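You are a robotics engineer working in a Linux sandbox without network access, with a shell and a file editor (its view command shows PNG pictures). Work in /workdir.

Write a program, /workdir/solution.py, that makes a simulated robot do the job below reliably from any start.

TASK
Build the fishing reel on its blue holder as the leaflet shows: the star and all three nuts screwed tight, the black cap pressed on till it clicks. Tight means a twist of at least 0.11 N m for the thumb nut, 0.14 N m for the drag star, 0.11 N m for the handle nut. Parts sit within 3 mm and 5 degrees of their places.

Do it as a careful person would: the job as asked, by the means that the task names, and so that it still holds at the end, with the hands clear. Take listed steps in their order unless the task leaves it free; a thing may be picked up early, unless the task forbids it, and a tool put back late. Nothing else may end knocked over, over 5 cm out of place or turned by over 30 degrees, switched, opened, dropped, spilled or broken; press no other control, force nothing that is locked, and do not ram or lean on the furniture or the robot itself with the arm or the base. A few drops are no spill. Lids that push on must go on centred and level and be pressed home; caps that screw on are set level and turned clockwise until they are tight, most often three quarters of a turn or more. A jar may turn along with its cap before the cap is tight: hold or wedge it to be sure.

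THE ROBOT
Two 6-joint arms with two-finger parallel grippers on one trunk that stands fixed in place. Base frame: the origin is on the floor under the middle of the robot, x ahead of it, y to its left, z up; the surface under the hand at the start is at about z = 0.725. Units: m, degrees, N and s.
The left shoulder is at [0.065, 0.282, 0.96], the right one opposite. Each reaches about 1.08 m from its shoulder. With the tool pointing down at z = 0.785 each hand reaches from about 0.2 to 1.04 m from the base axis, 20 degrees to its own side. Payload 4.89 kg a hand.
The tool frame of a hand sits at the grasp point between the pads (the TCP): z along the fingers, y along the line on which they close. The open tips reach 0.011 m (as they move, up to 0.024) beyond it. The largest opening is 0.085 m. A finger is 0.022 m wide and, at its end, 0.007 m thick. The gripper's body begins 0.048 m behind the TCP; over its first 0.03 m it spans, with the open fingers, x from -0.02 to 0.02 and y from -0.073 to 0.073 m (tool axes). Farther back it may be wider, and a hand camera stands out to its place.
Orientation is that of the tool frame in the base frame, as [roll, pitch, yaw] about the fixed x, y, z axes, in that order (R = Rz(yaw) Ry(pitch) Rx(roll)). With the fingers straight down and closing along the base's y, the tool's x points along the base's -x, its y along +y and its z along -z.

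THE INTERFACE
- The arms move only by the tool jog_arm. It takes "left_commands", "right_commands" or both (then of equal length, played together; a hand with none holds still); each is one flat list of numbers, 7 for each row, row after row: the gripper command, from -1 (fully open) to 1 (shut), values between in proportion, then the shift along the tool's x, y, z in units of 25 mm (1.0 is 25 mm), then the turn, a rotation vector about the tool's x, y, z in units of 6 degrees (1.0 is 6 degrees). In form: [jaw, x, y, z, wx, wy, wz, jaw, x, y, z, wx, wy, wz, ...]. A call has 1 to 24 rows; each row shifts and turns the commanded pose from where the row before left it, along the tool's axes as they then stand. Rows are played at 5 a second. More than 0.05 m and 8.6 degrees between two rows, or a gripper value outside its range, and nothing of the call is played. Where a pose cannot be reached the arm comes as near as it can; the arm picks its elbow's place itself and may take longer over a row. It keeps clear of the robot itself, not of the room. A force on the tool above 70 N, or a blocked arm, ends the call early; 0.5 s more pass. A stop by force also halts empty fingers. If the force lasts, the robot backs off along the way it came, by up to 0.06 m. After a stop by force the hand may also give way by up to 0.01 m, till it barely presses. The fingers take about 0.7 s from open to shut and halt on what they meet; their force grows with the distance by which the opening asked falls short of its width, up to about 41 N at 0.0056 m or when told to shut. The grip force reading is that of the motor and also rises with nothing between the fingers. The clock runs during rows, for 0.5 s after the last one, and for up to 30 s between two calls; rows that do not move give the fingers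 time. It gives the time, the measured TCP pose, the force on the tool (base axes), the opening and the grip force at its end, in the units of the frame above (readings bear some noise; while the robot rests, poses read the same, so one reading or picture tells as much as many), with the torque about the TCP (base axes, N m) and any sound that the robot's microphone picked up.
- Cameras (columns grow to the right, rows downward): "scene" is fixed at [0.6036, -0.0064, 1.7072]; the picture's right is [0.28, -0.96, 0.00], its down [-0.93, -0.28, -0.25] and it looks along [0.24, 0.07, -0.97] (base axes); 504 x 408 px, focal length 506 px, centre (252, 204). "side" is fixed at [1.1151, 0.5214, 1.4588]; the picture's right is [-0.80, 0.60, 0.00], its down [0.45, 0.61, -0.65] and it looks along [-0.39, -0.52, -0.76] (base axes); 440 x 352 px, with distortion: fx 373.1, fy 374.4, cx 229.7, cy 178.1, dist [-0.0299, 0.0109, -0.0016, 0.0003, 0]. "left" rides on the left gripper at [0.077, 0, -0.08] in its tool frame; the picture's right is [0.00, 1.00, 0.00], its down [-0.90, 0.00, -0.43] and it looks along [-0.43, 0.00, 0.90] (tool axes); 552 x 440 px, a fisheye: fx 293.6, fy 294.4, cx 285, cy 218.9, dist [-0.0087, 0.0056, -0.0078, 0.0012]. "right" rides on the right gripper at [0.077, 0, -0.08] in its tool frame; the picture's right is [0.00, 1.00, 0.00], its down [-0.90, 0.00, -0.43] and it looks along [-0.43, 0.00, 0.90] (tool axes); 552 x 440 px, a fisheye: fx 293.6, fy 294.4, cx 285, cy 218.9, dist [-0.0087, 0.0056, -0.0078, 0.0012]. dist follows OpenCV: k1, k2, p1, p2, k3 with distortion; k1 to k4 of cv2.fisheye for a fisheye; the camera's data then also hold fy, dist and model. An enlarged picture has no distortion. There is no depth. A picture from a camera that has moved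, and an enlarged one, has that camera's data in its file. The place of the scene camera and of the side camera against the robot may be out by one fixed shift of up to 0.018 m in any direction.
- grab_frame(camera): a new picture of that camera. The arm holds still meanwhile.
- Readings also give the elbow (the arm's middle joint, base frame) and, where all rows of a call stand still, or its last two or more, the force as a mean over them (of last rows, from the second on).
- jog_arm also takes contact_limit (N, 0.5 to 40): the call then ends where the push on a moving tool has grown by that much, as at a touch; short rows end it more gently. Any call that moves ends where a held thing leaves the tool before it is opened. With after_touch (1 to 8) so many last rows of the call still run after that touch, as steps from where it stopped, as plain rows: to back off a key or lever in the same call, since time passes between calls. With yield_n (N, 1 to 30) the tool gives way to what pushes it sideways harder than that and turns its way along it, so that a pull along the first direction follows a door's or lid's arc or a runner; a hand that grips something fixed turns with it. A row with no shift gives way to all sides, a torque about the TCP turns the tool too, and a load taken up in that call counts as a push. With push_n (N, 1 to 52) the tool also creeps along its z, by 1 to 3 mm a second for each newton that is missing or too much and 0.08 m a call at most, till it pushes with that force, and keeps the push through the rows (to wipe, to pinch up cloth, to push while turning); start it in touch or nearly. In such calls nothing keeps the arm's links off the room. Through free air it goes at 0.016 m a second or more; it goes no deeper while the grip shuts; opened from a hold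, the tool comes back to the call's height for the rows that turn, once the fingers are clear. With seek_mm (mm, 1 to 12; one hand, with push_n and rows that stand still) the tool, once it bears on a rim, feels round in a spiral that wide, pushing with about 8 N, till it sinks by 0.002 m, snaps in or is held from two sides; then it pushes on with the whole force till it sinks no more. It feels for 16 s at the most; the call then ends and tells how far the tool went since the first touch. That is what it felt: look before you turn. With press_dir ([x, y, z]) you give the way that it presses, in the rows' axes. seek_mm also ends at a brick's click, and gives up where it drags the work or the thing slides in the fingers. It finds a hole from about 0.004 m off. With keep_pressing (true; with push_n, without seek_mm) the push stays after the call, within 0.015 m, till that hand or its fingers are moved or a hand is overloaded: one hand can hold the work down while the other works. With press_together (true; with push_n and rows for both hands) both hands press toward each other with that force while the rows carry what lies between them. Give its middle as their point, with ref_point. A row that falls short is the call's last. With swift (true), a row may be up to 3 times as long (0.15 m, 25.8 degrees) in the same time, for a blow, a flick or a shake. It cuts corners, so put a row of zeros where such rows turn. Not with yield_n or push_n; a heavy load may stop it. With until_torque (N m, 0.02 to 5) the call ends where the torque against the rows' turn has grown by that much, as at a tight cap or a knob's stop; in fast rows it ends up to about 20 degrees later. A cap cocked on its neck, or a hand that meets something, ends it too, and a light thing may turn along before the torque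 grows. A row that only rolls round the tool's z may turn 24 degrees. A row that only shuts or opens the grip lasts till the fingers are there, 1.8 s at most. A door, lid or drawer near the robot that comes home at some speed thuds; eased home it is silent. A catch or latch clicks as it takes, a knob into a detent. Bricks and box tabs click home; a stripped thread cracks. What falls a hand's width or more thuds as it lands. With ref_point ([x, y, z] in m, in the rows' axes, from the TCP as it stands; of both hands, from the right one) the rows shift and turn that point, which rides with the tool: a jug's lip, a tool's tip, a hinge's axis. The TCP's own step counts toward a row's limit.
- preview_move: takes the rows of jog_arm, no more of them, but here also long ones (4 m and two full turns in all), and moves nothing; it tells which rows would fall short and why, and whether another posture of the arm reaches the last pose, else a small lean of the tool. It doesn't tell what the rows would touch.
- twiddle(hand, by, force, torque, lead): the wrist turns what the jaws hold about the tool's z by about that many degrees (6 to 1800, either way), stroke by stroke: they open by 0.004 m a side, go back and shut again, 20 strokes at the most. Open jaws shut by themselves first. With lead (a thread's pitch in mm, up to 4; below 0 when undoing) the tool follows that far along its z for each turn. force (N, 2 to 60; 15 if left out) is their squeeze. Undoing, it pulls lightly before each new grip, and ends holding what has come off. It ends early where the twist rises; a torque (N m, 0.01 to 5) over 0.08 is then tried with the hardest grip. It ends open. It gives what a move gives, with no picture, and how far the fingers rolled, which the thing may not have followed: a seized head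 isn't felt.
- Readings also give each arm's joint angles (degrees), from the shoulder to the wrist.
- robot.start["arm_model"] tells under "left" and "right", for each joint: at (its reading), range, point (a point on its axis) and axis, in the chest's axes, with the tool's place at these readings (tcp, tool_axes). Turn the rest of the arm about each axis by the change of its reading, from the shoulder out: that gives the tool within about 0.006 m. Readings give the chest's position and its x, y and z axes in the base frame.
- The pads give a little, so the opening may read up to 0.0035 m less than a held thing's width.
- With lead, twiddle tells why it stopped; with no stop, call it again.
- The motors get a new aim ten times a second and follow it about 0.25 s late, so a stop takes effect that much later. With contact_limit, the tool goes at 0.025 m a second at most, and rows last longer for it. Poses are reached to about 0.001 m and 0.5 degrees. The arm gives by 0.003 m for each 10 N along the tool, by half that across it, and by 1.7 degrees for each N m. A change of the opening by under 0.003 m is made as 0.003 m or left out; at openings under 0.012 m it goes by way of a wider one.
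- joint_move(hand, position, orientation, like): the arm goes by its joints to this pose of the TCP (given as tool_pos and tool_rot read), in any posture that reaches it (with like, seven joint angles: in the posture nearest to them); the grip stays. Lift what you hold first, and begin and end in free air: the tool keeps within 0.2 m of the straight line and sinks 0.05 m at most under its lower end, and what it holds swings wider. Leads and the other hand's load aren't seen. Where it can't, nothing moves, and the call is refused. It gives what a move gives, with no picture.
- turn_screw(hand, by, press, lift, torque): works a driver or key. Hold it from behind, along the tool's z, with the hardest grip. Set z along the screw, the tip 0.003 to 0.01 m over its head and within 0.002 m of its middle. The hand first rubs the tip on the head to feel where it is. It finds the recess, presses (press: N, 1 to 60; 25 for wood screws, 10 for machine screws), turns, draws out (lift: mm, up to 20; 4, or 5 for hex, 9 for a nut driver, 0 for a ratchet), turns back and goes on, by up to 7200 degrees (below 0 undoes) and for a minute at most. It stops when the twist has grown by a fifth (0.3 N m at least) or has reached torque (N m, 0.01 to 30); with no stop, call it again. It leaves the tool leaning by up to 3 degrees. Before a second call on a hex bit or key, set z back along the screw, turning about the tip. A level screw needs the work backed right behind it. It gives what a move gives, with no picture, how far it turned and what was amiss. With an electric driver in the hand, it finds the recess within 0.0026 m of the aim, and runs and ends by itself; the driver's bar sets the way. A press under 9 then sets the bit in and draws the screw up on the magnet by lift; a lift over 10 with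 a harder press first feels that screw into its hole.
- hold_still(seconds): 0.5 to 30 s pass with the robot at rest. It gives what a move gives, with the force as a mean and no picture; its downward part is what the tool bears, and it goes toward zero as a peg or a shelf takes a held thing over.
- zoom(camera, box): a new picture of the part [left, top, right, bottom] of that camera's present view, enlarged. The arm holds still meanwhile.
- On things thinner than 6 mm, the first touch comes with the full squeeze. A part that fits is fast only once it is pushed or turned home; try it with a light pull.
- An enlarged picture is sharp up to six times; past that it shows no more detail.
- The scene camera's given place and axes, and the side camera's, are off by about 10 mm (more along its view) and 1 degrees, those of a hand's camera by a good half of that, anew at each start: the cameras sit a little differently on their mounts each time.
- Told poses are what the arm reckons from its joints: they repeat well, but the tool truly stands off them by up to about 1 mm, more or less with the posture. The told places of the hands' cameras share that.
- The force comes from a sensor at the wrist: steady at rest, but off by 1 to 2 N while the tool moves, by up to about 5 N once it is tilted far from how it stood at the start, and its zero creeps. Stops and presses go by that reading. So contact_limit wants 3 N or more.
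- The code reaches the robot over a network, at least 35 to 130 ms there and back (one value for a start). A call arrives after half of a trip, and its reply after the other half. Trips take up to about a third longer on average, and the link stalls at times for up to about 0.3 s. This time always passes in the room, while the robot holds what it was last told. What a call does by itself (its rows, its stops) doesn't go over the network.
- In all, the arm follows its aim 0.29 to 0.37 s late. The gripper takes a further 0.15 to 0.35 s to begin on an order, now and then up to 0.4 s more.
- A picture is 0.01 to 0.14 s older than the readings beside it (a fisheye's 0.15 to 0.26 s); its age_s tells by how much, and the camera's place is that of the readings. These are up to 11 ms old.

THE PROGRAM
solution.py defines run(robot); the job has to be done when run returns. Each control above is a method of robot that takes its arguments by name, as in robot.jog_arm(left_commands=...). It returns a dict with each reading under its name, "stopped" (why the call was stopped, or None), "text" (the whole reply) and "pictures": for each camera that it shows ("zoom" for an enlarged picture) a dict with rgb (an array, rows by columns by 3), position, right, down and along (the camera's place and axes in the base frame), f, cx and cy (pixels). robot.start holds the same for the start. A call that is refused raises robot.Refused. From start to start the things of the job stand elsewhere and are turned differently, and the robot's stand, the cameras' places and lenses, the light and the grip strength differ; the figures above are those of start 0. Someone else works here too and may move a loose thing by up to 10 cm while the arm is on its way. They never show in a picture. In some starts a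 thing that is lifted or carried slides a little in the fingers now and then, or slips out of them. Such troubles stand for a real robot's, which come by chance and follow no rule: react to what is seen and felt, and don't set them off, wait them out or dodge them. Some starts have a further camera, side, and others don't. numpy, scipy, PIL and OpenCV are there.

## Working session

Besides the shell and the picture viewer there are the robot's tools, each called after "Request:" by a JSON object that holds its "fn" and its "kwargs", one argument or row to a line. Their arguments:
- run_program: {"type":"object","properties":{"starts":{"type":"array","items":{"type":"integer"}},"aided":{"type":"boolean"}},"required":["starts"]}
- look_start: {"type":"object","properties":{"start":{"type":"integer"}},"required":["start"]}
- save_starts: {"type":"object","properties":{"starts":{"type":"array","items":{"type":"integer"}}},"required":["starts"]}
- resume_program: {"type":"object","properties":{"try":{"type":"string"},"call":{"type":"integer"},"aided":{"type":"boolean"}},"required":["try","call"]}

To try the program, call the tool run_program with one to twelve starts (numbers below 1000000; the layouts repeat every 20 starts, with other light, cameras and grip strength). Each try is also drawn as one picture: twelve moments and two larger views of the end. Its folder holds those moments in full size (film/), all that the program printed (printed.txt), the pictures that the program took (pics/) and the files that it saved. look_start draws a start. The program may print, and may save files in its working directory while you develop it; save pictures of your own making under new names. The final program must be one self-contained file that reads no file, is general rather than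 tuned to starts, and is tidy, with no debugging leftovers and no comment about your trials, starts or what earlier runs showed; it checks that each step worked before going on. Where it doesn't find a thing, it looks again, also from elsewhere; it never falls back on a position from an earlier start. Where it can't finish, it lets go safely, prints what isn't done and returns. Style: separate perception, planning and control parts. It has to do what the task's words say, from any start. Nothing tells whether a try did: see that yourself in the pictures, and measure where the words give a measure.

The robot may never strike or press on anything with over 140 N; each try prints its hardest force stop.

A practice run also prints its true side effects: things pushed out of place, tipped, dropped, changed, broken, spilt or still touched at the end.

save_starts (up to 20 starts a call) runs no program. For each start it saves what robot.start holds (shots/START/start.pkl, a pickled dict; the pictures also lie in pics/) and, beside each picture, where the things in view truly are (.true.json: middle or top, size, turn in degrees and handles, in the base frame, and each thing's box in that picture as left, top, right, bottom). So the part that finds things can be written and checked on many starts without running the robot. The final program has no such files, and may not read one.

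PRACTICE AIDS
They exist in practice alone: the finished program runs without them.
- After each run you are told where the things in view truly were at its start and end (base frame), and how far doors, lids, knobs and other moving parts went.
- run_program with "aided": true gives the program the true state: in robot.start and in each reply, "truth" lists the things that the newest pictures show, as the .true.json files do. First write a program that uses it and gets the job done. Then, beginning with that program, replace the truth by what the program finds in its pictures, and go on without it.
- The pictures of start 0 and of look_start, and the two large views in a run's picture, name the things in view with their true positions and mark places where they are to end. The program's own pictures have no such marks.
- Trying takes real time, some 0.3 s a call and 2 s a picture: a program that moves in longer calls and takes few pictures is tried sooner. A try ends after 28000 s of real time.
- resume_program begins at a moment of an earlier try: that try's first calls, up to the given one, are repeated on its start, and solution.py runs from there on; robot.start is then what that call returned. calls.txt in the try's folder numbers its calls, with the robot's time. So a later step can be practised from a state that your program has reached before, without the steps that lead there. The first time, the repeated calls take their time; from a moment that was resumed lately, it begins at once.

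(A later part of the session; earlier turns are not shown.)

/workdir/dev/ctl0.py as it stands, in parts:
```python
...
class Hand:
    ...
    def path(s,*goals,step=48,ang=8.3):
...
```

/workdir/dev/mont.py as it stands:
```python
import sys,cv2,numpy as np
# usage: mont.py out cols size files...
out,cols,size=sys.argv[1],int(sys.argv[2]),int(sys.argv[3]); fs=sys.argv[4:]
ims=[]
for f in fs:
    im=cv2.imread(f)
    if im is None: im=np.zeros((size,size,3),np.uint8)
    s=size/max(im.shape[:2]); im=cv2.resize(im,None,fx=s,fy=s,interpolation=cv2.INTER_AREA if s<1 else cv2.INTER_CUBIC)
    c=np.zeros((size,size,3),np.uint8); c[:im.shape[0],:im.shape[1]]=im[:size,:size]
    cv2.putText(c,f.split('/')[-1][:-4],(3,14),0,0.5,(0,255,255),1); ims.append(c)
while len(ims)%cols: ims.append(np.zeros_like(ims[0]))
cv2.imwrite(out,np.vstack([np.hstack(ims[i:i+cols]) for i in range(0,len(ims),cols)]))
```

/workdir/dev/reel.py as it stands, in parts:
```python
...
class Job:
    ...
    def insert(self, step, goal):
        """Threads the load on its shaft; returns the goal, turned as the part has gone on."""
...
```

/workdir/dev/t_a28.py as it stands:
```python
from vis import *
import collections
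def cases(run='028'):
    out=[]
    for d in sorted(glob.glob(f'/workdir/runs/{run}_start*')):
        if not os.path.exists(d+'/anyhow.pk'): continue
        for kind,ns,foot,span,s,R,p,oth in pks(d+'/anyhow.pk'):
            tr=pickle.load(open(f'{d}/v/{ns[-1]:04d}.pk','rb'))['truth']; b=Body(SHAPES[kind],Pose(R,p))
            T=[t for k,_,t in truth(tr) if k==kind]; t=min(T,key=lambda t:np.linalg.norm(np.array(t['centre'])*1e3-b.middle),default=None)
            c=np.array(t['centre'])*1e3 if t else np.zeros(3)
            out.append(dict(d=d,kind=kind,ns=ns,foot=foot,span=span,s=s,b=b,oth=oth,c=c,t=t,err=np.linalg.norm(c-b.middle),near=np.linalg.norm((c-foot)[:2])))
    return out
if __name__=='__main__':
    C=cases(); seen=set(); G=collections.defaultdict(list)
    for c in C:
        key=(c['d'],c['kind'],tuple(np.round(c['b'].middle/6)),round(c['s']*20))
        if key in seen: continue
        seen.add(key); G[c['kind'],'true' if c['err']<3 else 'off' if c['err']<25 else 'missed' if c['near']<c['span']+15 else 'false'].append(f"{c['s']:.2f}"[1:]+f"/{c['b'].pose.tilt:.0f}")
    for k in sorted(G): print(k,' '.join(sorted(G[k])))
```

Request:
{"fn": "run_program", "kwargs": {
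  "starts": [220,221,225,227,231,232,234,236,238,239],
  "aided": true
}}

```text
start 220: the program ran to its end; ended at 1280 s after 757 calls; force stops 0; side effects: none; picture: runs/029_start220/film.png
truly, at the start (base frame, m): braid spool middle [0.894, 0.156, 0.765], turned -5.0 degrees; drive plate middle [0.9, 0.291, 0.786], turned -90.0 degrees; pinion middle [0.765, 0.06, 0.744], turned 80.0 degrees; ratchet wheel middle [0.81, 0.23, 0.745], turned -90.0 degrees; main gear middle [0.81, 0.305, 0.747], turned -90.0 degrees; carbon washer middle [0.73, 0.32, 0.746], turned -90.0 degrees; steel washer middle [0.73, 0.196, 0.746], turned -90.0 degrees; carbon washer middle [0.73, 0.258, 0.746], turned -90.0 degrees; steel washer middle [0.73, 0.134, 0.746], turned -90.0 degrees; spacer sleeve middle [0.77, 0.186, 0.747], turned -81.0 degrees; side cover middle [0.926, -0.067, 0.757], turned 107.0 degrees; crank handle middle [0.884, -0.246, 0.751], turned 152.0 degrees; thumb nut middle [0.79, -0.023, 0.743], turned 28.0 degrees; thumb nut middle [0.839, 0.14, 0.743], turned 156.0 degrees; spool cap middle [0.78, -0.212, 0.744], turned 10.0 degrees; drag star middle [0.81, -0.155, 0.746], turned -90.0 degrees
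truly, at the end (base frame, m): braid spool middle [0.88, 0.201, 0.765], turned 33.0 degrees; drive plate middle [0.765, -0.224, 0.776], turned -73.0 degrees; pinion middle [0.765, 0.06, 0.744], turned 80.0 degrees; ratchet wheel middle [0.802, 0.237, 0.747], turned -59.0 degrees; main gear middle [0.81, 0.306, 0.747], turned -90.0 degrees; carbon washer middle [0.73, 0.32, 0.746], turned -90.0 degrees; steel washer middle [0.731, 0.196, 0.746], turned -91.0 degrees; carbon washer middle [0.753, 0.248, 0.738], turned -101.0 degrees; steel washer middle [0.73, 0.134, 0.746], turned -90.0 degrees; spacer sleeve middle [0.726, -0.163, 0.747], turned 63.0 degrees; side cover middle [0.926, -0.067, 0.757], turned 107.0 degrees; crank handle middle [0.839, -0.048, 0.754], turned -115.0 degrees; thumb nut middle [0.79, -0.023, 0.743], turned 28.0 degrees; thumb nut middle [0.814, 0.158, 0.743], turned 162.0 degrees; spool cap middle [0.819, -0.04, 0.744], turned 31.0 degrees; drag star middle [0.812, -0.154, 0.748], turned -89.0 degrees

start 221: the program ran to its end; ended at 1069 s after 615 calls; force stops 0; side effects: none; picture: runs/029_start221/film.png
truly, at the start (base frame, m): braid spool middle [0.855, 0.125, 0.765], turned -90.0 degrees; drive plate middle [0.85, 0.241, 0.786], turned -90.0 degrees; pinion middle [0.881, -0.061, 0.744], turned 129.0 degrees; ratchet wheel middle [0.76, 0.18, 0.745], turned -90.0 degrees; main gear middle [0.76, 0.255, 0.747], turned -90.0 degrees; carbon washer middle [0.68, 0.27, 0.746], turned -90.0 degrees; steel washer middle [0.68, 0.146, 0.746], turned -90.0 degrees; carbon washer middle [0.68, 0.208, 0.746], turned -90.0 degrees; steel washer middle [0.68, 0.084, 0.746], turned -90.0 degrees; spacer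 sleeve middle [0.866, -0.001, 0.747], turned 53.0 degrees; side cover middle [0.848, -0.131, 0.757], turned -90.0 degrees; crank handle middle [0.875, -0.292, 0.751], turned 14.0 degrees; thumb nut middle [0.662, -0.175, 0.743], turned 59.0 degrees; thumb nut middle [0.689, -0.058, 0.743], turned -84.0 degrees; spool cap middle [0.713, -0.205, 0.744], turned -83.0 degrees; drag star middle [0.76, -0.205, 0.746], turned -90.0 degrees
truly, at the end (base frame, m): braid spool middle [0.855, 0.125, 0.765], turned -90.0 degrees; drive plate middle [0.754, -0.089, 0.782], turned -88.0 degrees; pinion middle [0.881, -0.061, 0.744], turned 129.0 degrees; ratchet wheel middle [0.76, 0.18, 0.745], turned -90.0 degrees; main gear middle [0.76, 0.255, 0.747], turned -90.0 degrees; carbon washer middle [0.68, 0.27, 0.746], turned -90.0 degrees; steel washer middle [0.68, 0.146, 0.746], turned -90.0 degrees; carbon washer middle [0.68, 0.208, 0.746], turned -90.0 degrees; steel washer middle [0.68, 0.084, 0.746], turned -90.0 degrees; spacer sleeve middle [0.864, 0.051, 0.747], turned 40.0 degrees; side cover middle [0.848, -0.131, 0.757], turned -90.0 degrees; crank handle middle [0.718, -0.211, 0.764], turned 71.0 degrees; thumb nut middle [0.662, -0.175, 0.743], turned 59.0 degrees; thumb nut middle [0.689, -0.058, 0.743], turned -84.0 degrees; spool cap middle [0.713, -0.205, 0.744], turned -83.0 degrees; drag star middle [0.76, -0.205, 0.746], turned -90.0 degrees

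start 225: the program ran to its end; ended at 1210 s after 743 calls; force stops 0; side effects: none; picture: runs/029_start225/film.png
truly, at the start (base frame, m): braid spool middle [0.855, 0.125, 0.765], turned -90.0 degrees; drive plate middle [0.85, 0.241, 0.786], turned -90.0 degrees; pinion middle [0.863, 0.027, 0.744], turned -55.0 degrees; ratchet wheel middle [0.76, 0.18, 0.745], turned -90.0 degrees; main gear middle [0.76, 0.255, 0.747], turned -90.0 degrees; carbon washer middle [0.68, 0.27, 0.746], turned -90.0 degrees; steel washer middle [0.68, 0.146, 0.746], turned -90.0 degrees; carbon washer middle [0.68, 0.208, 0.746], turned -90.0 degrees; steel washer middle [0.68, 0.084, 0.746], turned -90.0 degrees; spacer sleeve middle [0.838, 0.074, 0.747], turned -110.0 degrees; side cover middle [0.862, -0.164, 0.757], turned 154.0 degrees; crank handle middle [0.794, -0.308, 0.751], turned -14.0 degrees; thumb nut middle [0.735, 0.13, 0.743], turned 42.0 degrees; thumb nut middle [0.872, -0.08, 0.743], turned -101.0 degrees; spool cap middle [0.894, -0.252, 0.744], turned 77.0 degrees; drag star middle [0.76, -0.205, 0.746], turned -90.0 degrees
truly, at the end (base frame, m): braid spool middle [0.84, 0.178, 0.765], turned -89.0 degrees; drive plate middle [0.719, -0.142, 0.788], turned -130.0 degrees; pinion middle [0.863, 0.027, 0.744], turned -55.0 degrees; ratchet wheel middle [0.76, 0.18, 0.745], turned -90.0 degrees; main gear middle [0.76, 0.255, 0.747], turned -90.0 degrees; carbon washer middle [0.68, 0.27, 0.746], turned -90.0 degrees; steel washer middle [0.68, 0.146, 0.746], turned -90.0 degrees; carbon washer middle [0.68, 0.208, 0.746], turned -90.0 degrees; steel washer middle [0.68, 0.084, 0.746], turned -90.0 degrees; spacer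 sleeve middle [0.838, 0.074, 0.747], turned -110.0 degrees; side cover middle [0.862, -0.164, 0.757], turned 154.0 degrees; crank handle middle [0.745, -0.122, 0.751], turned -57.0 degrees; thumb nut middle [0.735, 0.13, 0.743], turned 42.0 degrees; thumb nut middle [0.872, -0.08, 0.743], turned -101.0 degrees; spool cap middle [0.794, -0.27, 0.744], turned 101.0 degrees; drag star middle [0.76, -0.197, 0.749], turned -82.0 degrees

start 227: the program ran to its end; ended at 1272 s after 752 calls; force stops 0; side effects: none; picture: runs/029_start227/film.png
truly, at the start (base frame, m): braid spool middle [0.955, 0.025, 0.765], turned -90.0 degrees; drive plate middle [0.95, 0.142, 0.786], turned -90.0 degrees; pinion middle [0.774, -0.196, 0.744], turned -88.0 degrees; ratchet wheel middle [0.86, 0.08, 0.745], turned -90.0 degrees; main gear middle [0.86, 0.155, 0.747], turned -90.0 degrees; carbon washer middle [0.78, 0.17, 0.746], turned -90.0 degrees; steel washer middle [0.78, 0.046, 0.746], turned -90.0 degrees; carbon washer middle [0.78, 0.108, 0.746], turned -90.0 degrees; steel washer middle [0.78, -0.016, 0.746], turned -90.0 degrees; spacer sleeve middle [0.972, -0.061, 0.747], turned -5.0 degrees; side cover middle [0.948, -0.231, 0.757], turned -90.0 degrees; crank handle middle [0.906, -0.408, 0.751], turned 149.0 degrees; thumb nut middle [0.778, -0.233, 0.743], turned 55.0 degrees; thumb nut middle [0.806, -0.172, 0.743], turned -52.0 degrees; spool cap middle [0.866, -0.198, 0.744], turned -56.0 degrees; drag star middle [0.86, -0.305, 0.746], turned -90.0 degrees
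truly, at the end (base frame, m): braid spool middle [0.955, 0.025, 0.765], turned -90.0 degrees; drive plate middle [0.837, -0.233, 0.776], turned 170.0 degrees; pinion middle [0.774, -0.196, 0.744], turned -88.0 degrees; ratchet wheel middle [0.86, 0.08, 0.745], turned -90.0 degrees; main gear middle [0.86, 0.155, 0.747], turned -90.0 degrees; carbon washer middle [0.78, 0.17, 0.746], turned -90.0 degrees; steel washer middle [0.779, 0.047, 0.746], turned -89.0 degrees; carbon washer middle [0.78, 0.108, 0.746], turned -90.0 degrees; steel washer middle [0.78, -0.016, 0.746], turned -90.0 degrees; spacer sleeve middle [0.85, -0.038, 0.747], turned -55.0 degrees; side cover middle [0.948, -0.231, 0.757], turned -90.0 degrees; crank handle middle [0.796, -0.361, 0.751], turned 29.0 degrees; thumb nut middle [0.778, -0.233, 0.743], turned 55.0 degrees; thumb nut middle [0.806, -0.172, 0.743], turned -52.0 degrees; spool cap middle [0.78, -0.305, 0.744], turned 146.0 degrees; drag star middle [0.86, -0.305, 0.746], turned -90.0 degrees

start 231: the program ran to its end; ended at 1234 s after 765 calls; force stops 0; side effects: none; picture: runs/029_start231/film.png
truly, at the start (base frame, m): braid spool middle [0.844, 0.082, 0.765], turned -90.0 degrees; drive plate middle [0.85, 0.191, 0.786], turned -90.0 degrees; pinion middle [0.923, -0.123, 0.732], turned 10.0 degrees; ratchet wheel middle [0.76, 0.13, 0.745], turned -90.0 degrees; main gear middle [0.76, 0.205, 0.747], turned -90.0 degrees; carbon washer middle [0.68, 0.22, 0.746], turned -90.0 degrees; steel washer middle [0.68, 0.096, 0.746], turned -90.0 degrees; carbon washer middle [0.68, 0.158, 0.746], turned -90.0 degrees; steel washer middle [0.68, 0.034, 0.746], turned -90.0 degrees; spacer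 sleeve middle [0.808, -0.138, 0.747], turned 95.0 degrees; side cover middle [0.856, -0.242, 0.757], turned 150.0 degrees; crank handle middle [0.801, -0.389, 0.747], turned -100.0 degrees; thumb nut middle [0.678, -0.09, 0.743], turned -90.0 degrees; thumb nut middle [0.684, -0.043, 0.743], turned -23.0 degrees; spool cap middle [0.722, -0.329, 0.744], turned -156.0 degrees; drag star middle [0.76, -0.255, 0.746], turned -90.0 degrees
truly, at the end (base frame, m): braid spool middle [0.844, 0.083, 0.765], turned -95.0 degrees; drive plate middle [0.816, 0.03, 0.788], turned -84.0 degrees; pinion middle [0.923, -0.123, 0.732], turned 10.0 degrees; ratchet wheel middle [0.76, 0.13, 0.745], turned -90.0 degrees; main gear middle [0.76, 0.205, 0.747], turned -90.0 degrees; carbon washer middle [0.68, 0.22, 0.746], turned -90.0 degrees; steel washer middle [0.68, 0.096, 0.746], turned -90.0 degrees; carbon washer middle [0.68, 0.158, 0.746], turned -90.0 degrees; steel washer middle [0.68, 0.034, 0.746], turned -90.0 degrees; spacer sleeve middle [0.829, -0.167, 0.747], turned 70.0 degrees; side cover middle [0.827, -0.147, 0.763], turned -142.0 degrees; crank handle middle [0.785, -0.168, 0.751], turned -139.0 degrees; thumb nut middle [0.678, -0.09, 0.743], turned -90.0 degrees; thumb nut middle [0.684, -0.043, 0.743], turned -23.0 degrees; spool cap middle [0.685, -0.255, 0.744], turned -92.0 degrees; drag star middle [0.76, -0.255, 0.746], turned -90.0 degrees

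start 232: the program ran to its end; ended at 1704 s after 918 calls; force stops 0; side effects: none; picture: runs/029_start232/film.png
truly, at the start (base frame, m): braid spool middle [0.855, 0.125, 0.765], turned -90.0 degrees; drive plate middle [0.85, 0.241, 0.786], turned -90.0 degrees; pinion middle [0.867, 0.039, 0.744], turned -162.0 degrees; ratchet wheel middle [0.76, 0.18, 0.745], turned -90.0 degrees; main gear middle [0.76, 0.255, 0.747], turned -90.0 degrees; carbon washer middle [0.68, 0.27, 0.746], turned -90.0 degrees; steel washer middle [0.68, 0.146, 0.746], turned -90.0 degrees; carbon washer middle [0.68, 0.208, 0.746], turned -90.0 degrees; steel washer middle [0.68, 0.084, 0.746], turned -90.0 degrees; spacer sleeve middle [0.701, -0.075, 0.747], turned 69.0 degrees; side cover middle [0.738, -0.306, 0.757], turned 124.0 degrees; crank handle middle [0.853, -0.186, 0.751], turned -106.0 degrees; thumb nut middle [0.663, -0.012, 0.743], turned -147.0 degrees; thumb nut middle [0.871, -0.013, 0.743], turned -116.0 degrees; spool cap middle [0.796, -0.145, 0.744], turned -173.0 degrees; drag star middle [0.76, -0.205, 0.746], turned -90.0 degrees
truly, at the end (base frame, m):

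start 234: the program ran to its end; ended at 1186 s after 688 calls; force stops 0; side effects: none; picture: runs/029_start234/film.png
truly, at the start (base frame, m): braid spool middle [0.955, 0.175, 0.765], turned -90.0 degrees; drive plate middle [0.95, 0.291, 0.786], turned -90.0 degrees; pinion middle [0.891, 0.163, 0.744], turned 44.0 degrees; ratchet wheel middle [0.86, 0.23, 0.745], turned -90.0 degrees; main gear middle [0.86, 0.305, 0.747], turned -90.0 degrees; carbon washer middle [0.78, 0.32, 0.746], turned -90.0 degrees; steel washer middle [0.78, 0.196, 0.746], turned -90.0 degrees; carbon washer middle [0.78, 0.258, 0.746], turned -90.0 degrees; steel washer middle [0.78, 0.134, 0.746], turned -90.0 degrees; spacer sleeve middle [0.803, 0.045, 0.747], turned 137.0 degrees; side cover middle [0.948, -0.081, 0.757], turned -90.0 degrees; crank handle middle [1.003, -0.225, 0.751], turned -169.0 degrees; thumb nut middle [0.839, 0.132, 0.743], turned 179.0 degrees; thumb nut middle [0.81, -0.044, 0.743], turned -63.0 degrees; spool cap middle [0.838, -0.209, 0.744], turned 126.0 degrees; drag star middle [0.86, -0.155, 0.746], turned -90.0 degrees
truly, at the end (base frame, m): braid spool middle [0.955, 0.174, 0.765], turned -91.0 degrees; drive plate middle [0.915, 0.255, 0.784], turned -4.0 degrees; pinion middle [0.877, 0.193, 0.744], turned 47.0 degrees; ratchet wheel middle [0.86, 0.23, 0.745], turned -90.0 degrees; main gear middle [0.86, 0.305, 0.747], turned -90.0 degrees; carbon washer middle [0.78, 0.32, 0.746], turned -90.0 degrees; steel washer middle [0.78, 0.196, 0.746], turned -90.0 degrees; carbon washer middle [0.78, 0.258, 0.746], turned -90.0 degrees; steel washer middle [0.78, 0.134, 0.746], turned -90.0 degrees; spacer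 sleeve middle [0.803, 0.046, 0.747], turned 149.0 degrees; side cover middle [0.948, -0.082, 0.757], turned -90.0 degrees; crank handle middle [0.786, -0.16, 0.751], turned -111.0 degrees; thumb nut middle [0.833, 0.134, 0.743], turned -179.0 degrees; thumb nut middle [0.81, -0.044, 0.743], turned -63.0 degrees; spool cap middle [0.874, -0.056, 0.744], turned 143.0 degrees; drag star middle [0.86, -0.155, 0.746], turned -90.0 degrees

start 236: the program ran to its end; ended at 1248 s after 443 calls; force stops 0; side effects: none; picture: runs/029_start236/film.png
truly, at the start (base frame, m): braid spool middle [0.931, 0.05, 0.765], turned -4.0 degrees; drive plate middle [0.95, 0.191, 0.786], turned -90.0 degrees; pinion middle [0.806, -0.005, 0.744], turned 7.0 degrees; ratchet wheel middle [0.86, 0.13, 0.745], turned -90.0 degrees; main gear middle [0.86, 0.205, 0.747], turned -90.0 degrees; carbon washer middle [0.78, 0.22, 0.746], turned -90.0 degrees; steel washer middle [0.78, 0.096, 0.746], turned -90.0 degrees; carbon washer middle [0.78, 0.158, 0.746], turned -90.0 degrees; steel washer middle [0.78, 0.034, 0.746], turned -90.0 degrees; spacer sleeve middle [0.85, -0.134, 0.747], turned -34.0 degrees; side cover middle [0.973, -0.188, 0.757], turned -58.0 degrees; crank handle middle [0.95, -0.33, 0.751], turned -112.0 degrees; thumb nut middle [0.806, -0.078, 0.743], turned 154.0 degrees; thumb nut middle [0.855, 0.062, 0.743], turned 38.0 degrees; spool cap middle [0.866, -0.341, 0.744], turned 37.0 degrees; drag star middle [0.86, -0.255, 0.746], turned -90.0 degrees
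truly, at the end (base frame, m): braid spool middle [0.931, 0.05, 0.765], turned -4.0 degrees; drive plate middle [0.865, -0.02, 0.771], turned -15.0 degrees; pinion middle [0.806, -0.005, 0.744], turned 7.0 degrees; ratchet wheel middle [0.86, 0.13, 0.745], turned -90.0 degrees; main gear middle [0.86, 0.205, 0.747], turned -90.0 degrees; carbon washer middle [0.78, 0.22, 0.746], turned -90.0 degrees; steel washer middle [0.78, 0.096, 0.746], turned -90.0 degrees; carbon washer middle [0.78, 0.158, 0.746], turned -90.0 degrees; steel washer middle [0.78, 0.034, 0.746], turned -90.0 degrees; spacer sleeve middle [0.85, -0.134, 0.747], turned -34.0 degrees; side cover middle [0.973, -0.188, 0.757], turned -58.0 degrees; crank handle middle [0.796, -0.31, 0.751], turned -29.0 degrees; thumb nut middle [0.806, -0.078, 0.743], turned 154.0 degrees; thumb nut middle [0.855, 0.062, 0.743], turned 38.0 degrees; spool cap middle [0.866, -0.341, 0.744], turned 37.0 degrees; drag star middle [0.859, -0.255, 0.746], turned -86.0 degrees

start 238: the program ran to its end; ended at 1137 s after 575 calls; force stops 0; side effects: none; picture: runs/029_start238/film.png
truly, at the start (base frame, m): braid spool middle [0.825, 0.122, 0.765], turned 93.0 degrees; drive plate middle [0.85, 0.241, 0.786], turned -90.0 degrees; pinion middle [0.692, 0.021, 0.744], turned 8.0 degrees; ratchet wheel middle [0.76, 0.18, 0.745], turned -90.0 degrees; main gear middle [0.76, 0.255, 0.747], turned -90.0 degrees; carbon washer middle [0.68, 0.27, 0.746], turned -90.0 degrees; steel washer middle [0.68, 0.146, 0.746], turned -90.0 degrees; carbon washer middle [0.68, 0.208, 0.746], turned -90.0 degrees; steel washer middle [0.68, 0.084, 0.746], turned -90.0 degrees; spacer sleeve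 middle [0.721, -0.078, 0.747], turned -170.0 degrees; side cover middle [0.848, -0.131, 0.757], turned -90.0 degrees; crank handle middle [0.756, -0.309, 0.751], turned -146.0 degrees; thumb nut middle [0.733, 0.134, 0.743], turned -137.0 degrees; thumb nut middle [0.678, -0.088, 0.743], turned -90.0 degrees; spool cap middle [0.732, -0.151, 0.744], turned -126.0 degrees; drag star middle [0.76, -0.205, 0.746], turned -90.0 degrees
truly, at the end (base frame, m): braid spool middle [0.825, 0.123, 0.765], turned 93.0 degrees; drive plate middle [0.795, -0.27, 0.776], turned -50.0 degrees; pinion middle [0.692, 0.021, 0.744], turned 8.0 degrees; ratchet wheel middle [0.76, 0.18, 0.745], turned -90.0 degrees; main gear middle [0.76, 0.255, 0.747], turned -90.0 degrees; carbon washer middle [0.68, 0.27, 0.746], turned -90.0 degrees; steel washer middle [0.68, 0.146, 0.746], turned -90.0 degrees; carbon washer middle [0.68, 0.208, 0.746], turned -90.0 degrees; steel washer middle [0.68, 0.084, 0.746], turned -90.0 degrees; spacer sleeve middle [0.729, -0.054, 0.747], turned 152.0 degrees; side cover middle [0.848, -0.131, 0.757], turned -90.0 degrees; crank handle middle [0.691, -0.251, 0.751], turned -111.0 degrees; thumb nut middle [0.733, 0.134, 0.743], turned -137.0 degrees; thumb nut middle [0.678, -0.088, 0.743], turned -90.0 degrees; spool cap middle [0.674, -0.181, 0.744], turned -107.0 degrees; drag star middle [0.76, -0.205, 0.746], turned -90.0 degrees

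start 239: the program ran to its end; ended at 1012 s after 486 calls; force stops 0; side effects: none; picture: runs/029_start239/film.png
truly, at the start (base frame, m): braid spool middle [0.855, 0.175, 0.765], turned -90.0 degrees; drive plate middle [0.85, 0.291, 0.786], turned -90.0 degrees; pinion middle [0.876, 0.077, 0.744], turned 170.0 degrees; ratchet wheel middle [0.76, 0.23, 0.745], turned -90.0 degrees; main gear middle [0.76, 0.305, 0.747], turned -90.0 degrees; carbon washer middle [0.68, 0.32, 0.746], turned -90.0 degrees; steel washer middle [0.68, 0.196, 0.746], turned -90.0 degrees; carbon washer middle [0.68, 0.258, 0.746], turned -90.0 degrees; steel washer middle [0.68, 0.134, 0.746], turned -90.0 degrees; spacer sleeve middle [0.752, -0.037, 0.747], turned 166.0 degrees; side cover middle [0.869, -0.076, 0.757], turned 150.0 degrees; crank handle middle [0.775, -0.253, 0.751], turned 33.0 degrees; thumb nut middle [0.796, 0.183, 0.743], turned 1.0 degrees; thumb nut middle [0.694, -0.025, 0.743], turned -178.0 degrees; spool cap middle [0.889, -0.262, 0.744], turned -55.0 degrees; drag star middle [0.76, -0.155, 0.746], turned -90.0 degrees
truly, at the end (base frame, m): braid spool middle [0.855, 0.175, 0.765], turned -90.0 degrees; drive plate middle [0.731, -0.094, 0.776], turned 175.0 degrees; pinion middle [0.876, 0.077, 0.744], turned 170.0 degrees; ratchet wheel middle [0.76, 0.23, 0.745], turned -90.0 degrees; main gear middle [0.76, 0.305, 0.747], turned -90.0 degrees; carbon washer middle [0.68, 0.32, 0.746], turned -90.0 degrees; steel washer middle [0.68, 0.196, 0.746], turned -90.0 degrees; carbon washer middle [0.68, 0.258, 0.746], turned -90.0 degrees; steel washer middle [0.68, 0.134, 0.746], turned -90.0 degrees; spacer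 sleeve middle [0.756, -0.019, 0.747], turned 164.0 degrees; side cover middle [0.869, -0.076, 0.757], turned 150.0 degrees; crank handle middle [0.79, -0.089, 0.751], turned 64.0 degrees; thumb nut middle [0.797, 0.186, 0.743], turned -13.0 degrees; thumb nut middle [0.694, -0.025, 0.743], turned -178.0 degrees; spool cap middle [0.889, -0.262, 0.744], turned -55.0 degrees; drag star middle [0.76, -0.155, 0.746], turned -89.0 degrees
```

```bash
cd /workdir/runs; for d in 029_start*; do echo "== $d"; grep -a "RESULT\|^Step\|END\|Traceback\|Error\|LIMIT\|limit" $d/printed.txt | cut -c1-170; done
```

```text
== 029_start220
[144 t234 421s] RESULT ok plate 154
[258 t411 673s] RESULT ok sleeve 177
[343 t552 930s] RESULT ok crank 141
[428 t680 1127s] RESULT ok cap 128
[551 t924 1635s] RESULT ok plate 244
[671 t1134 1995s] RESULT ok spool 209
[753 t1273 2243s] RESULT ok crank 139
[757 t1280 2247s] END rss 365
== 029_start221
[175 t297 618s] RESULT ok plate 224
[293 t498 1098s] RESULT ok crank 201
[381 t633 1348s] RESULT ok plate 135
[524 t931 1882s] RESULT ok sleeve 298
[611 t1063 2173s] RESULT ok crank 131
[615 t1069 2177s] END rss 371
== 029_start225
[188 t305 575s] RESULT ok plate 230
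[260 t411 705s] RESULT ok sleeve 106
[395 t662 1217s] RESULT ok crank 250
[644 t1066 1952s] RESULT ok cap 404
[738 t1204 2242s] RESULT ok plate 138
[742 t1210 2246s] END rss 327
== 029_start227
[177 t315 604s] RESULT ok plate 238
[262 t451 811s] RESULT ok crank 136
[349 t594 1088s] RESULT ok plate 143
[478 t796 1383s] RESULT ok sleeve 202
[595 t1009 1787s] RESULT ok crank 212
[748 t1266 2229s] RESULT ok cap 257
[752 t1272 2233s] END rss 347
== 029_start231
[139 t226 404s] RESULT ok plate 150
[226 t350 581s] RESULT ok sleeve 123
[309 t480 828s] RESULT ok crank 130
[450 t720 1245s] RESULT ok cap 240
[532 t864 1485s] RESULT ok plate 144
[594 t958 1612s] RESULT ok spool 94
[677 t1090 1867s] RESULT ok crank 132
[760 t1228 2169s] RESULT ok cover 138
[764 t1234 2173s] END rss 383
== 029_start232
[184 t329 655s] RESULT ok plate 253
[330 t591 1250s] RESULT ok crank 262
[414 t730 1477s] RESULT ok plate 139
[527 t898 1741s] RESULT ok sleeve 168
[607 t1022 1970s] RESULT ok crank 124
CRASH RuntimeError('time limit') 
== 029_start234
[150 t223 424s] RESULT ok crank 147
[237 t366 667s] RESULT ok plate 143
[326 t486 875s] RESULT ok sleeve 120
[447 t705 1347s] RESULT ok crank 219
[539 t842 1562s] RESULT ok cap 138
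[684 t1179 2246s] RESULT ok plate 337
[688 t1186 2250s] END rss 343
== 029_start236
[165 t292 490s] RESULT ok crank 216
[439 t1215 2515s] RESULT FAIL plate no plate is in sight [([865.0, -20.0, 771.0], 98)]
[443 t1248 2520s] END rss 345
== 029_start238
[186 t311 643s] RESULT ok crank 235
[354 t769 1675s] RESULT ok plate 457
[448 t909 1898s] RESULT ok sleeve 141
[571 t1131 2321s] RESULT ok crank 221
[575 t1137 2325s] END rss 336
== 029_start239
[298 t710 1663s] RESULT ok plate 636
[387 t840 1909s] RESULT ok crank 130
[482 t1004 2224s] RESULT ok plate 164
[486 t1012 2229s] END rss 356
```

```bash
cd /workdir/runs; grep -ac "RESULT ok" 029_start*/printed.txt | awk -F: '{s+=$2} END {print s}'; for s in 236 239 238; do echo "== $s"; grep -a "anyhow plate\|DROP plate\|TRUE plate\|Step \|set_down plate\|RESULT" 029_start$s/printed.txt | cut -c1-170 | head -32; done; echo == 232; grep -a "anyhow\|DROP\|TRUE\|Step \|set_down\|RESULT" 029_start232/printed.txt | tail -22 | cut -c1-170
```

```text
50
== 236
[78 t123 146s] Step 1, crank: nothing is between the fingers
[165 t292 490s] RESULT ok crank 216
[190 t333 537s] DROP plate [ 11.  39. 208.]
[192 t336 540s] Step 1, plate: nothing is between the fingers
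[208 t346 556s] TRUE plate [([865.0, -20.0, 771.0], 98)]
[214 t359 630s] anyhow plate views[212, 214] s=0.49 foot [1072.  147.  725.] at [1120.  148.  738.] tilt 50 cpu 28
[220 t395 689s] anyhow plate views[217, 220] s=0.34 foot [848.  26. 737.] at [887. -11. 820.] tilt 94 cpu 30
[228 t441 835s] anyhow plate views[225, 228] s=0.55 foot [881.  -3. 746.] at [922.  22. 778.] tilt 133 cpu 34
[234 t480 878s] Step 1, plate: the plate is not where it was
[249 t488 891s] TRUE plate [([865.0, -20.0, 771.0], 98)]
[256 t501 997s] anyhow plate views[253, 256] s=0.52 foot [1072.  154.  725.] at [1125.  154.  728.] tilt 44 cpu 30
[262 t540 1140s] anyhow plate views[259, 262] s=0.34 foot [855.  26. 737.] at [889. -18. 813.] tilt 95 cpu 33
[269 t584 1247s] anyhow plate views[267, 269] s=0.51 foot [881.  -3. 746.] at [927.  24. 772.] tilt 133 cpu 33
[290 t652 1383s] anyhow plate views[287, 290] s=0.44 foot [657. -35. 725.] at [678. -78. 749.] tilt 119 cpu 29
[305 t703 1497s] anyhow plate views[302, 305] s=0.49 foot [ 636. -190.  725.] at [ 675. -227.  744.] tilt 126 cpu 29
[317 t750 1613s] anyhow plate views[314, 317] s=0.39 foot [638. 167. 725.] at [615. 195. 751.] tilt 105 cpu 29
[328 t795 1705s] anyhow plate views[326, 328] s=0.45 foot [1042. -188.  725.] at [1081. -155.  760.] tilt 49 cpu 29
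[338 t837 1824s] anyhow plate views[335, 338] s=0.49 foot [ 636. -227.  725.] at [ 674. -281.  745.] tilt 126 cpu 29
[338 t837 1825s] Step 1, plate: no plate is in sight
[353 t872 1855s] TRUE plate [([865.0, -20.0, 771.0], 98)]
[359 t885 1932s] anyhow plate views[357, 359] s=0.52 foot [1072.  154.  725.] at [1122.  182.  733.] tilt 45 cpu 29
[364 t922 1994s] anyhow plate views[362, 364] s=0.33 foot [855.  26. 737.] at [889. -18. 812.] tilt 95 cpu 30
[371 t965 2170s] anyhow plate views[369, 371] s=0.43 foot [881.  -3. 746.] at [864. -29. 790.] tilt 73 cpu 36
[391 t1032 2246s] anyhow plate views[389, 391] s=0.41 foot [657. -35. 725.] at [684. -77. 738.] tilt 118 cpu 27
[406 t1082 2313s] anyhow plate views[403, 406] s=0.48 foot [ 635. -196.  725.] at [ 660. -230.  763.] tilt 125 cpu 29
[418 t1128 2373s] anyhow plate views[415, 418] s=0.39 foot [638. 167. 725.] at [615. 201. 750.] tilt 105 cpu 30
[429 t1175 2437s] anyhow plate views[427, 429] s=0.42 foot [1043. -187.  725.] at [1084. -156.  756.] tilt 50 cpu 28
[438 t1215 2495s] anyhow plate views[436, 438] s=0.46 foot [ 635. -270.  725.] at [ 674. -293.  745.] tilt 126 cpu 27
[438 t1215 2495s] Step 1, plate: no plate is in sight
[439 t1215 2515s] RESULT FAIL plate no plate is in sight [([865.0, -20.0, 771.0], 98)]
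== 239
[83 t119 139s] DROP plate [ 19.  58. 207.]
[85 t123 143s] Step 1, plate: nothing is between the fingers
[109 t132 160s] TRUE plate [([756.0, 114.0, 769.0], 98)]
[116 t145 225s] anyhow plate views[113, 116] s=0.38 foot [794. 138. 737.] at [773. 104. 768.] tilt 107 cpu 31
[123 t183 395s] anyhow plate views[120, 123] s=0.58 foot [974. 177. 725.] at [1007.  187.  763.] tilt 66 cpu 31
[128 t220 461s] anyhow plate views[126, 128] s=0.56 foot [974. 163. 725.] at [1005.  156.  765.] tilt 66 cpu 28
[136 t263 604s] anyhow plate views[133, 136] s=0.42 foot [757.  87. 747.] at [774.  66. 763.] tilt 76 cpu 34
[142 t301 658s] anyhow plate views[139, 142] s=0.00 foot [865. -81. 779.] at [879. -89. 735.] tilt 32 cpu 26
[153 t345 745s] anyhow plate views[151, 153] s=0.57 foot [779. 141. 737.] at [750. 119. 710.] tilt 112 cpu 31
[165 t394 878s] anyhow plate views[162, 165] s=0.55 foot [560.  59. 725.] at [582.  95. 739.] tilt 119 cpu 29
[172 t434 916s] Step 1, plate: the plate is not where it was
[196 t444 936s] TRUE plate [([756.0, 114.0, 769.0], 98)]
[202 t456 1077s] anyhow plate views[200, 202] s=0.70 foot [794. 138. 737.] at [757. 114. 770.] tilt 98 cpu 34
[217 t526 1237s] set_down plate left lean 8>15 tilt 98>106 at [ 732. -214.  777.]
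[235 t557 1381s] anyhow plate views[233, 235] s=0.64 foot [ 695. -210.  737.] at [ 695. -210.  763.] tilt 106 cpu 35
[249 t612 1450s] set_down plate right lean 51>38 tilt 106>16 at [ 708. -206.  748.]
[265 t636 1592s] anyhow plate views[263, 265] s=0.75 foot [ 695. -210.  737.] at [ 705. -210.  776.] tilt 0 cpu 37
[287 t696 1645s] set_down plate right lean 0>0 tilt 0>0 at [ 707. -207.  736.]
[298 t710 1663s] RESULT ok plate 636
[324 t748 1704s] Step 1, crank: nothing is between the fingers
[387 t840 1909s] RESULT ok crank 130
[410 t876 1956s] DROP plate [ -34. -111.  186.]
[412 t880 1959s] Step 1, plate: nothing is between the fingers
[436 t889 1977s] TRUE plate [([730.0, -94.0, 776.0], 0)]
[443 t902 2066s] anyhow plate views[440, 443] s=0.85 foot [724. -99. 737.] at [731. -94. 776.] tilt 0 cpu 32
[471 t990 2208s] set_down plate left lean 0>0 tilt 0>0 at [734. -94. 737.]
[482 t1004 2224s] RESULT ok plate 164
== 238
[88 t127 153s] Step 1, crank: nothing is between the fingers
[186 t311 643s] RESULT ok crank 235
[210 t350 686s] DROP plate [ 21.  56. 206.]
[212 t354 690s] Step 1, plate: nothing is between the fingers
[234 t362 709s] TRUE plate [([799.0, 58.0, 788.0], 62)]
[241 t376 836s] anyhow plate views[238, 241] s=0.34 foot [809.  80. 737.] at [773.  38. 761.] tilt 110 cpu 33
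[249 t420 957s] anyhow plate views[246, 249] s=0.53 foot [ 974. -166.  725.] at [1008. -144.  760.] tilt 69 cpu 31
[256 t463 1101s] anyhow plate views[254, 256] s=0.32 foot [840. 364. 725.] at [832. 366. 755.] tilt 99 cpu 30
[264 t506 1195s] anyhow plate views[261, 264] s=0.25 foot [ 839. -128.  779.] at [ 846. -130.  817.] tilt 0 cpu 29
[275 t552 1331s] anyhow plate views[273, 275] s=0.49 foot [832.  83. 737.] at [857.  61. 788.] tilt 124 cpu 33
[288 t606 1450s] anyhow plate views[285, 288] s=0.67 foot [819.  85. 737.] at [800.  58. 788.] tilt 63 cpu 32
[302 t662 1511s] set_down plate left lean 39>48 tilt 63>0 at [ 793. -267.  737.]
[321 t693 1604s] anyhow plate views[318, 321] s=0.78 foot [ 795. -270.  737.] at [ 795. -269.  776.] tilt 0 cpu 34
[343 t755 1659s] set_down plate right lean 0>0 tilt 0>0 at [ 793. -266.  737.]
[354 t769 1675s] RESULT ok plate 457
[378 t804 1714s] Step 1, sleeve: nothing is between the fingers
[448 t909 1898s] RESULT ok sleeve 141
[473 t945 1941s] Step 1, crank: nothing is between the fingers
[571 t1131 2321s] RESULT ok crank 221
== 232
[740 t1240 2314s] TRUE cap []
[746 t1252 2333s] anyhow cap views[744, 746] s=0.62 foot [928. -61. 725.] at [936. -67. 731.] tilt 180 cpu 12
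[753 t1274 2362s] anyhow cap views[750, 753] s=0.37 foot [733. -36. 737.] at [734. -24. 765.] tilt 80 cpu 13
[761 t1301 2396s] anyhow cap views[758, 761] s=0.38 foot [896. 330. 725.] at [888. 326. 753.] tilt 65 cpu 11
[768 t1326 2431s] anyhow cap views[766, 768] s=0.54 foot [864.  -1. 736.] at [842. -10. 767.] tilt 119 cpu 15
[775 t1351 2462s] anyhow cap views[772, 775] s=0.61 foot [936. -63. 725.] at [936. -67. 732.] tilt 180 cpu 11
[781 t1370 2488s] anyhow cap views[778, 781] s=0.28 foot [ 738. -300.  779.] at [ 741. -307.  792.] tilt 90 cpu 12
[786 t1388 2526s] anyhow cap views[784, 786] s=0.51 foot [790.  -0. 761.] at [821. -11. 770.] tilt 117 cpu 24
[805 t1437 2575s] anyhow cap views[802, 805] s=0.45 foot [565. -13. 725.] at [566. -19. 746.] tilt 87 cpu 10
[817 t1465 2608s] anyhow cap views[814, 817] s=0.54 foot [564.  12. 725.] at [566.   1. 718.] tilt 106 cpu 10
[827 t1488 2637s] anyhow cap views[824, 827] s=0.44 foot [ 937. -124.  725.] at [ 945. -114.  743.] tilt 76 cpu 10
[838 t1515 2670s] anyhow cap views[836, 838] s=0.38 foot [843. 376. 725.] at [857. 377. 742.] tilt 90 cpu 10
[854 t1548 2709s] anyhow cap views[852, 854] s=0.35 foot [836. 388. 725.] at [849. 401. 721.] tilt 72 cpu 9
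[854 t1548 2709s] Step 1, cap: no cap is in sight
[871 t1564 2726s] TRUE cap []
[878 t1576 2746s] anyhow cap views[875, 878] s=0.61 foot [928. -61. 725.] at [936. -67. 731.] tilt 180 cpu 11
[885 t1596 2773s] anyhow cap views[882, 885] s=0.37 foot [733. -36. 737.] at [734. -24. 764.] tilt 79 cpu 11
[893 t1620 2800s] anyhow cap views[890, 893] s=0.39 foot [896. 330. 725.] at [899. 331. 727.] tilt 91 cpu 9
[900 t1643 2833s] anyhow cap views[898, 900] s=0.54 foot [864.  -1. 736.] at [842.  -6. 764.] tilt 70 cpu 15
[907 t1668 2863s] anyhow cap views[904, 907] s=0.61 foot [936. -63. 725.] at [936. -67. 731.] tilt 180 cpu 11
[913 t1686 2888s] anyhow cap views[910, 913] s=0.32 foot [ 738. -300.  779.] at [ 742. -309.  791.] tilt 55 cpu 11
[918 t1704 2921s] anyhow cap views[916, 918] s=0.44 foot [790.  -0. 761.] at [758.   8. 772.] tilt 89 cpu 21
```

```bash
cd /workdir/dev; cat > /tmp/c29.py <<'EOF'
import sys; sys.path.insert(0,'/workdir/dev')
from t_a28 import *
C=cases('028')+cases('029')
# reference pose: best-supported fit with a small error at the same true place
out=[]
for c in C:
    if c['kind']!='plate' or c['near']>75: continue
    ref=[r for r in C if r['kind']=='plate' and r['d']==c['d'] and np.linalg.norm(r['c']-c['c'])<3 and r['err']<3]
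    if ref:
        b=max(ref,key=lambda r:r['s'])['b']
        out.append(f"{c['d'][-3:]}:{c['near']:.0f}/{np.linalg.norm((b.pose(b.shape.centre)-c['foot'])[:2]):.0f}{'' if c['err']<3 else '!'}")
print(' '.join(out))
G=collections.defaultdict(list)
for c in cases('029'):
    G[c['kind'],'true' if c['err']<3 else 'false'].append(f"{c['s']:.2f}"[1:])
for k in sorted(G): print(k,' '.join(sorted(G[k])))
EOF
python3 /tmp/c29.py; grep -a "anyhow\|DROP\|TRUE\|Step \|set_down\|RESULT" ../runs/029_start232/printed.txt | grep -a cap | head -8 | cut -c1-160; python3 mont.py /workdir/tmp/m.png 2 450 ../runs/029_start232/o/0744_any_cap.jpg ../runs/029_start232/o/0746_any_cap.jpg ../runs/029_start236/o/0217_any_plate.jpg ../runs/029_start236/o/0220_any_plate.jpg
```

```text
201:27/13 201:0/4 205:40/14! 205:40/14! 205:40/14! 205:40/14! 205:18/22! 205:31/11 205:40/14! 205:18/22! 205:31/11 205:40/14! 205:18/22! 205:31/11 205:40/14! 205:18/22! 205:31/11 205:40/14! 205:18/22! 205:34/18 207:15/8 207:15/8 207:15/8 207:15/8 207:15/8 207:15/8 207:15/8 207:15/8 211:20/19 211:9/7 211:9/16 212:12/12 212:18/5 212:18/5 212:18/5 212:18/5 212:18/5 212:18/5 212:18/5 214:12/9 216:34/7 216:34/7 216:34/7 216:34/7 216:34/7 216:34/7 216:34/7 216:34/7 218:54/33! 218:54/33! 218:48/23! 218:54/33! 218:48/23! 218:24/9! 218:54/33! 218:48/23! 218:24/9! 218:54/33! 218:48/23! 218:24/9! 218:54/33! 218:48/23! 218:24/9! 218:54/33! 218:48/23! 218:24/9! 218:54/33! 218:24/9 219:17/19 219:7/10 220:7/4 220:36/34 220:11/14 221:22/6 221:1/4 221:11/11 225:35/11 225:5/4 225:5/6 227:19/11 227:9/12 227:10/8 231:20/13 231:28/29 232:27/17 232:0/3 232:11/9 234:15/13 234:47/16! 234:21/15 234:5/10 238:24/5! 238:41/19! 238:34/7 238:0/3 239:45/13! 239:27/52! 239:35/11! 239:45/13 239:1/30 239:10/9 239:8/6
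('cap', 'false') .28 .32 .35 .35 .37 .37 .37 .38 .38 .39 .44 .44 .45 .51 .54 .54 .54 .54 .61 .61 .61 .61 .62 .62 .62
('cap', 'true') .50 .56 .60 .63 .66 .66 .67 .67 .68 .68 .69 .70 .70 .71 .72 .72
('carbon washer', 'true') .76
('cover', 'true') .78
('crank', 'false') .40
('crank', 'true') .42 .43 .49 .50 .52 .52 .55 .59 .63 .64 .64 .65 .65 .66 .67 .68 .68 .69 .69 .70 .71 .72 .72 .72 .74
('pinion', 'true') .66
('plate', 'false') .00 .25 .32 .33 .34 .34 .34 .36 .38 .39 .39 .41 .42 .42 .43 .44 .45 .46 .48 .49 .49 .49 .49 .51 .52 .52 .53 .55 .55 .56 .57 .58 .77
('plate', 'true') .61 .64 .65 .67 .69 .69 .70 .73 .75 .76 .77 .78 .78 .80 .80 .81 .81 .82 .83 .84 .84 .85 .85 .85 .87 .88
('sleeve', 'false') .15 .35 .37 .43 .45 .53 .53
('sleeve', 'true') .74 .75 .75 .75 .75 .76 .78 .79 .79 .81
('spool', 'true') .62 .65 .69
('thumb nut', 'true') .68 .73
[629 t1054 2012s] DROP cap [  0. -41. 166.]
[631 t1058 2014s] Step 1, cap: nothing is between the fingers
[649 t1067 2030s] TRUE cap []
[656 t1080 2096s] anyhow cap views[653, 656] s=0.61 foot [928. -61. 725.] at [936. -67. 731.] tilt 180 cpu 13
[656 t1080 2100s] Step 1, cap: the cap cannot be taken as it lies
[673 t1102 2125s] TRUE cap []
[679 t1113 2161s] anyhow cap views[677, 679] s=0.62 foot [928. -61. 725.] at [935. -66. 732.] tilt 180 cpu 12
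[679 t1113 2161s] Step 1, cap: the cap cannot be taken as it lies
```

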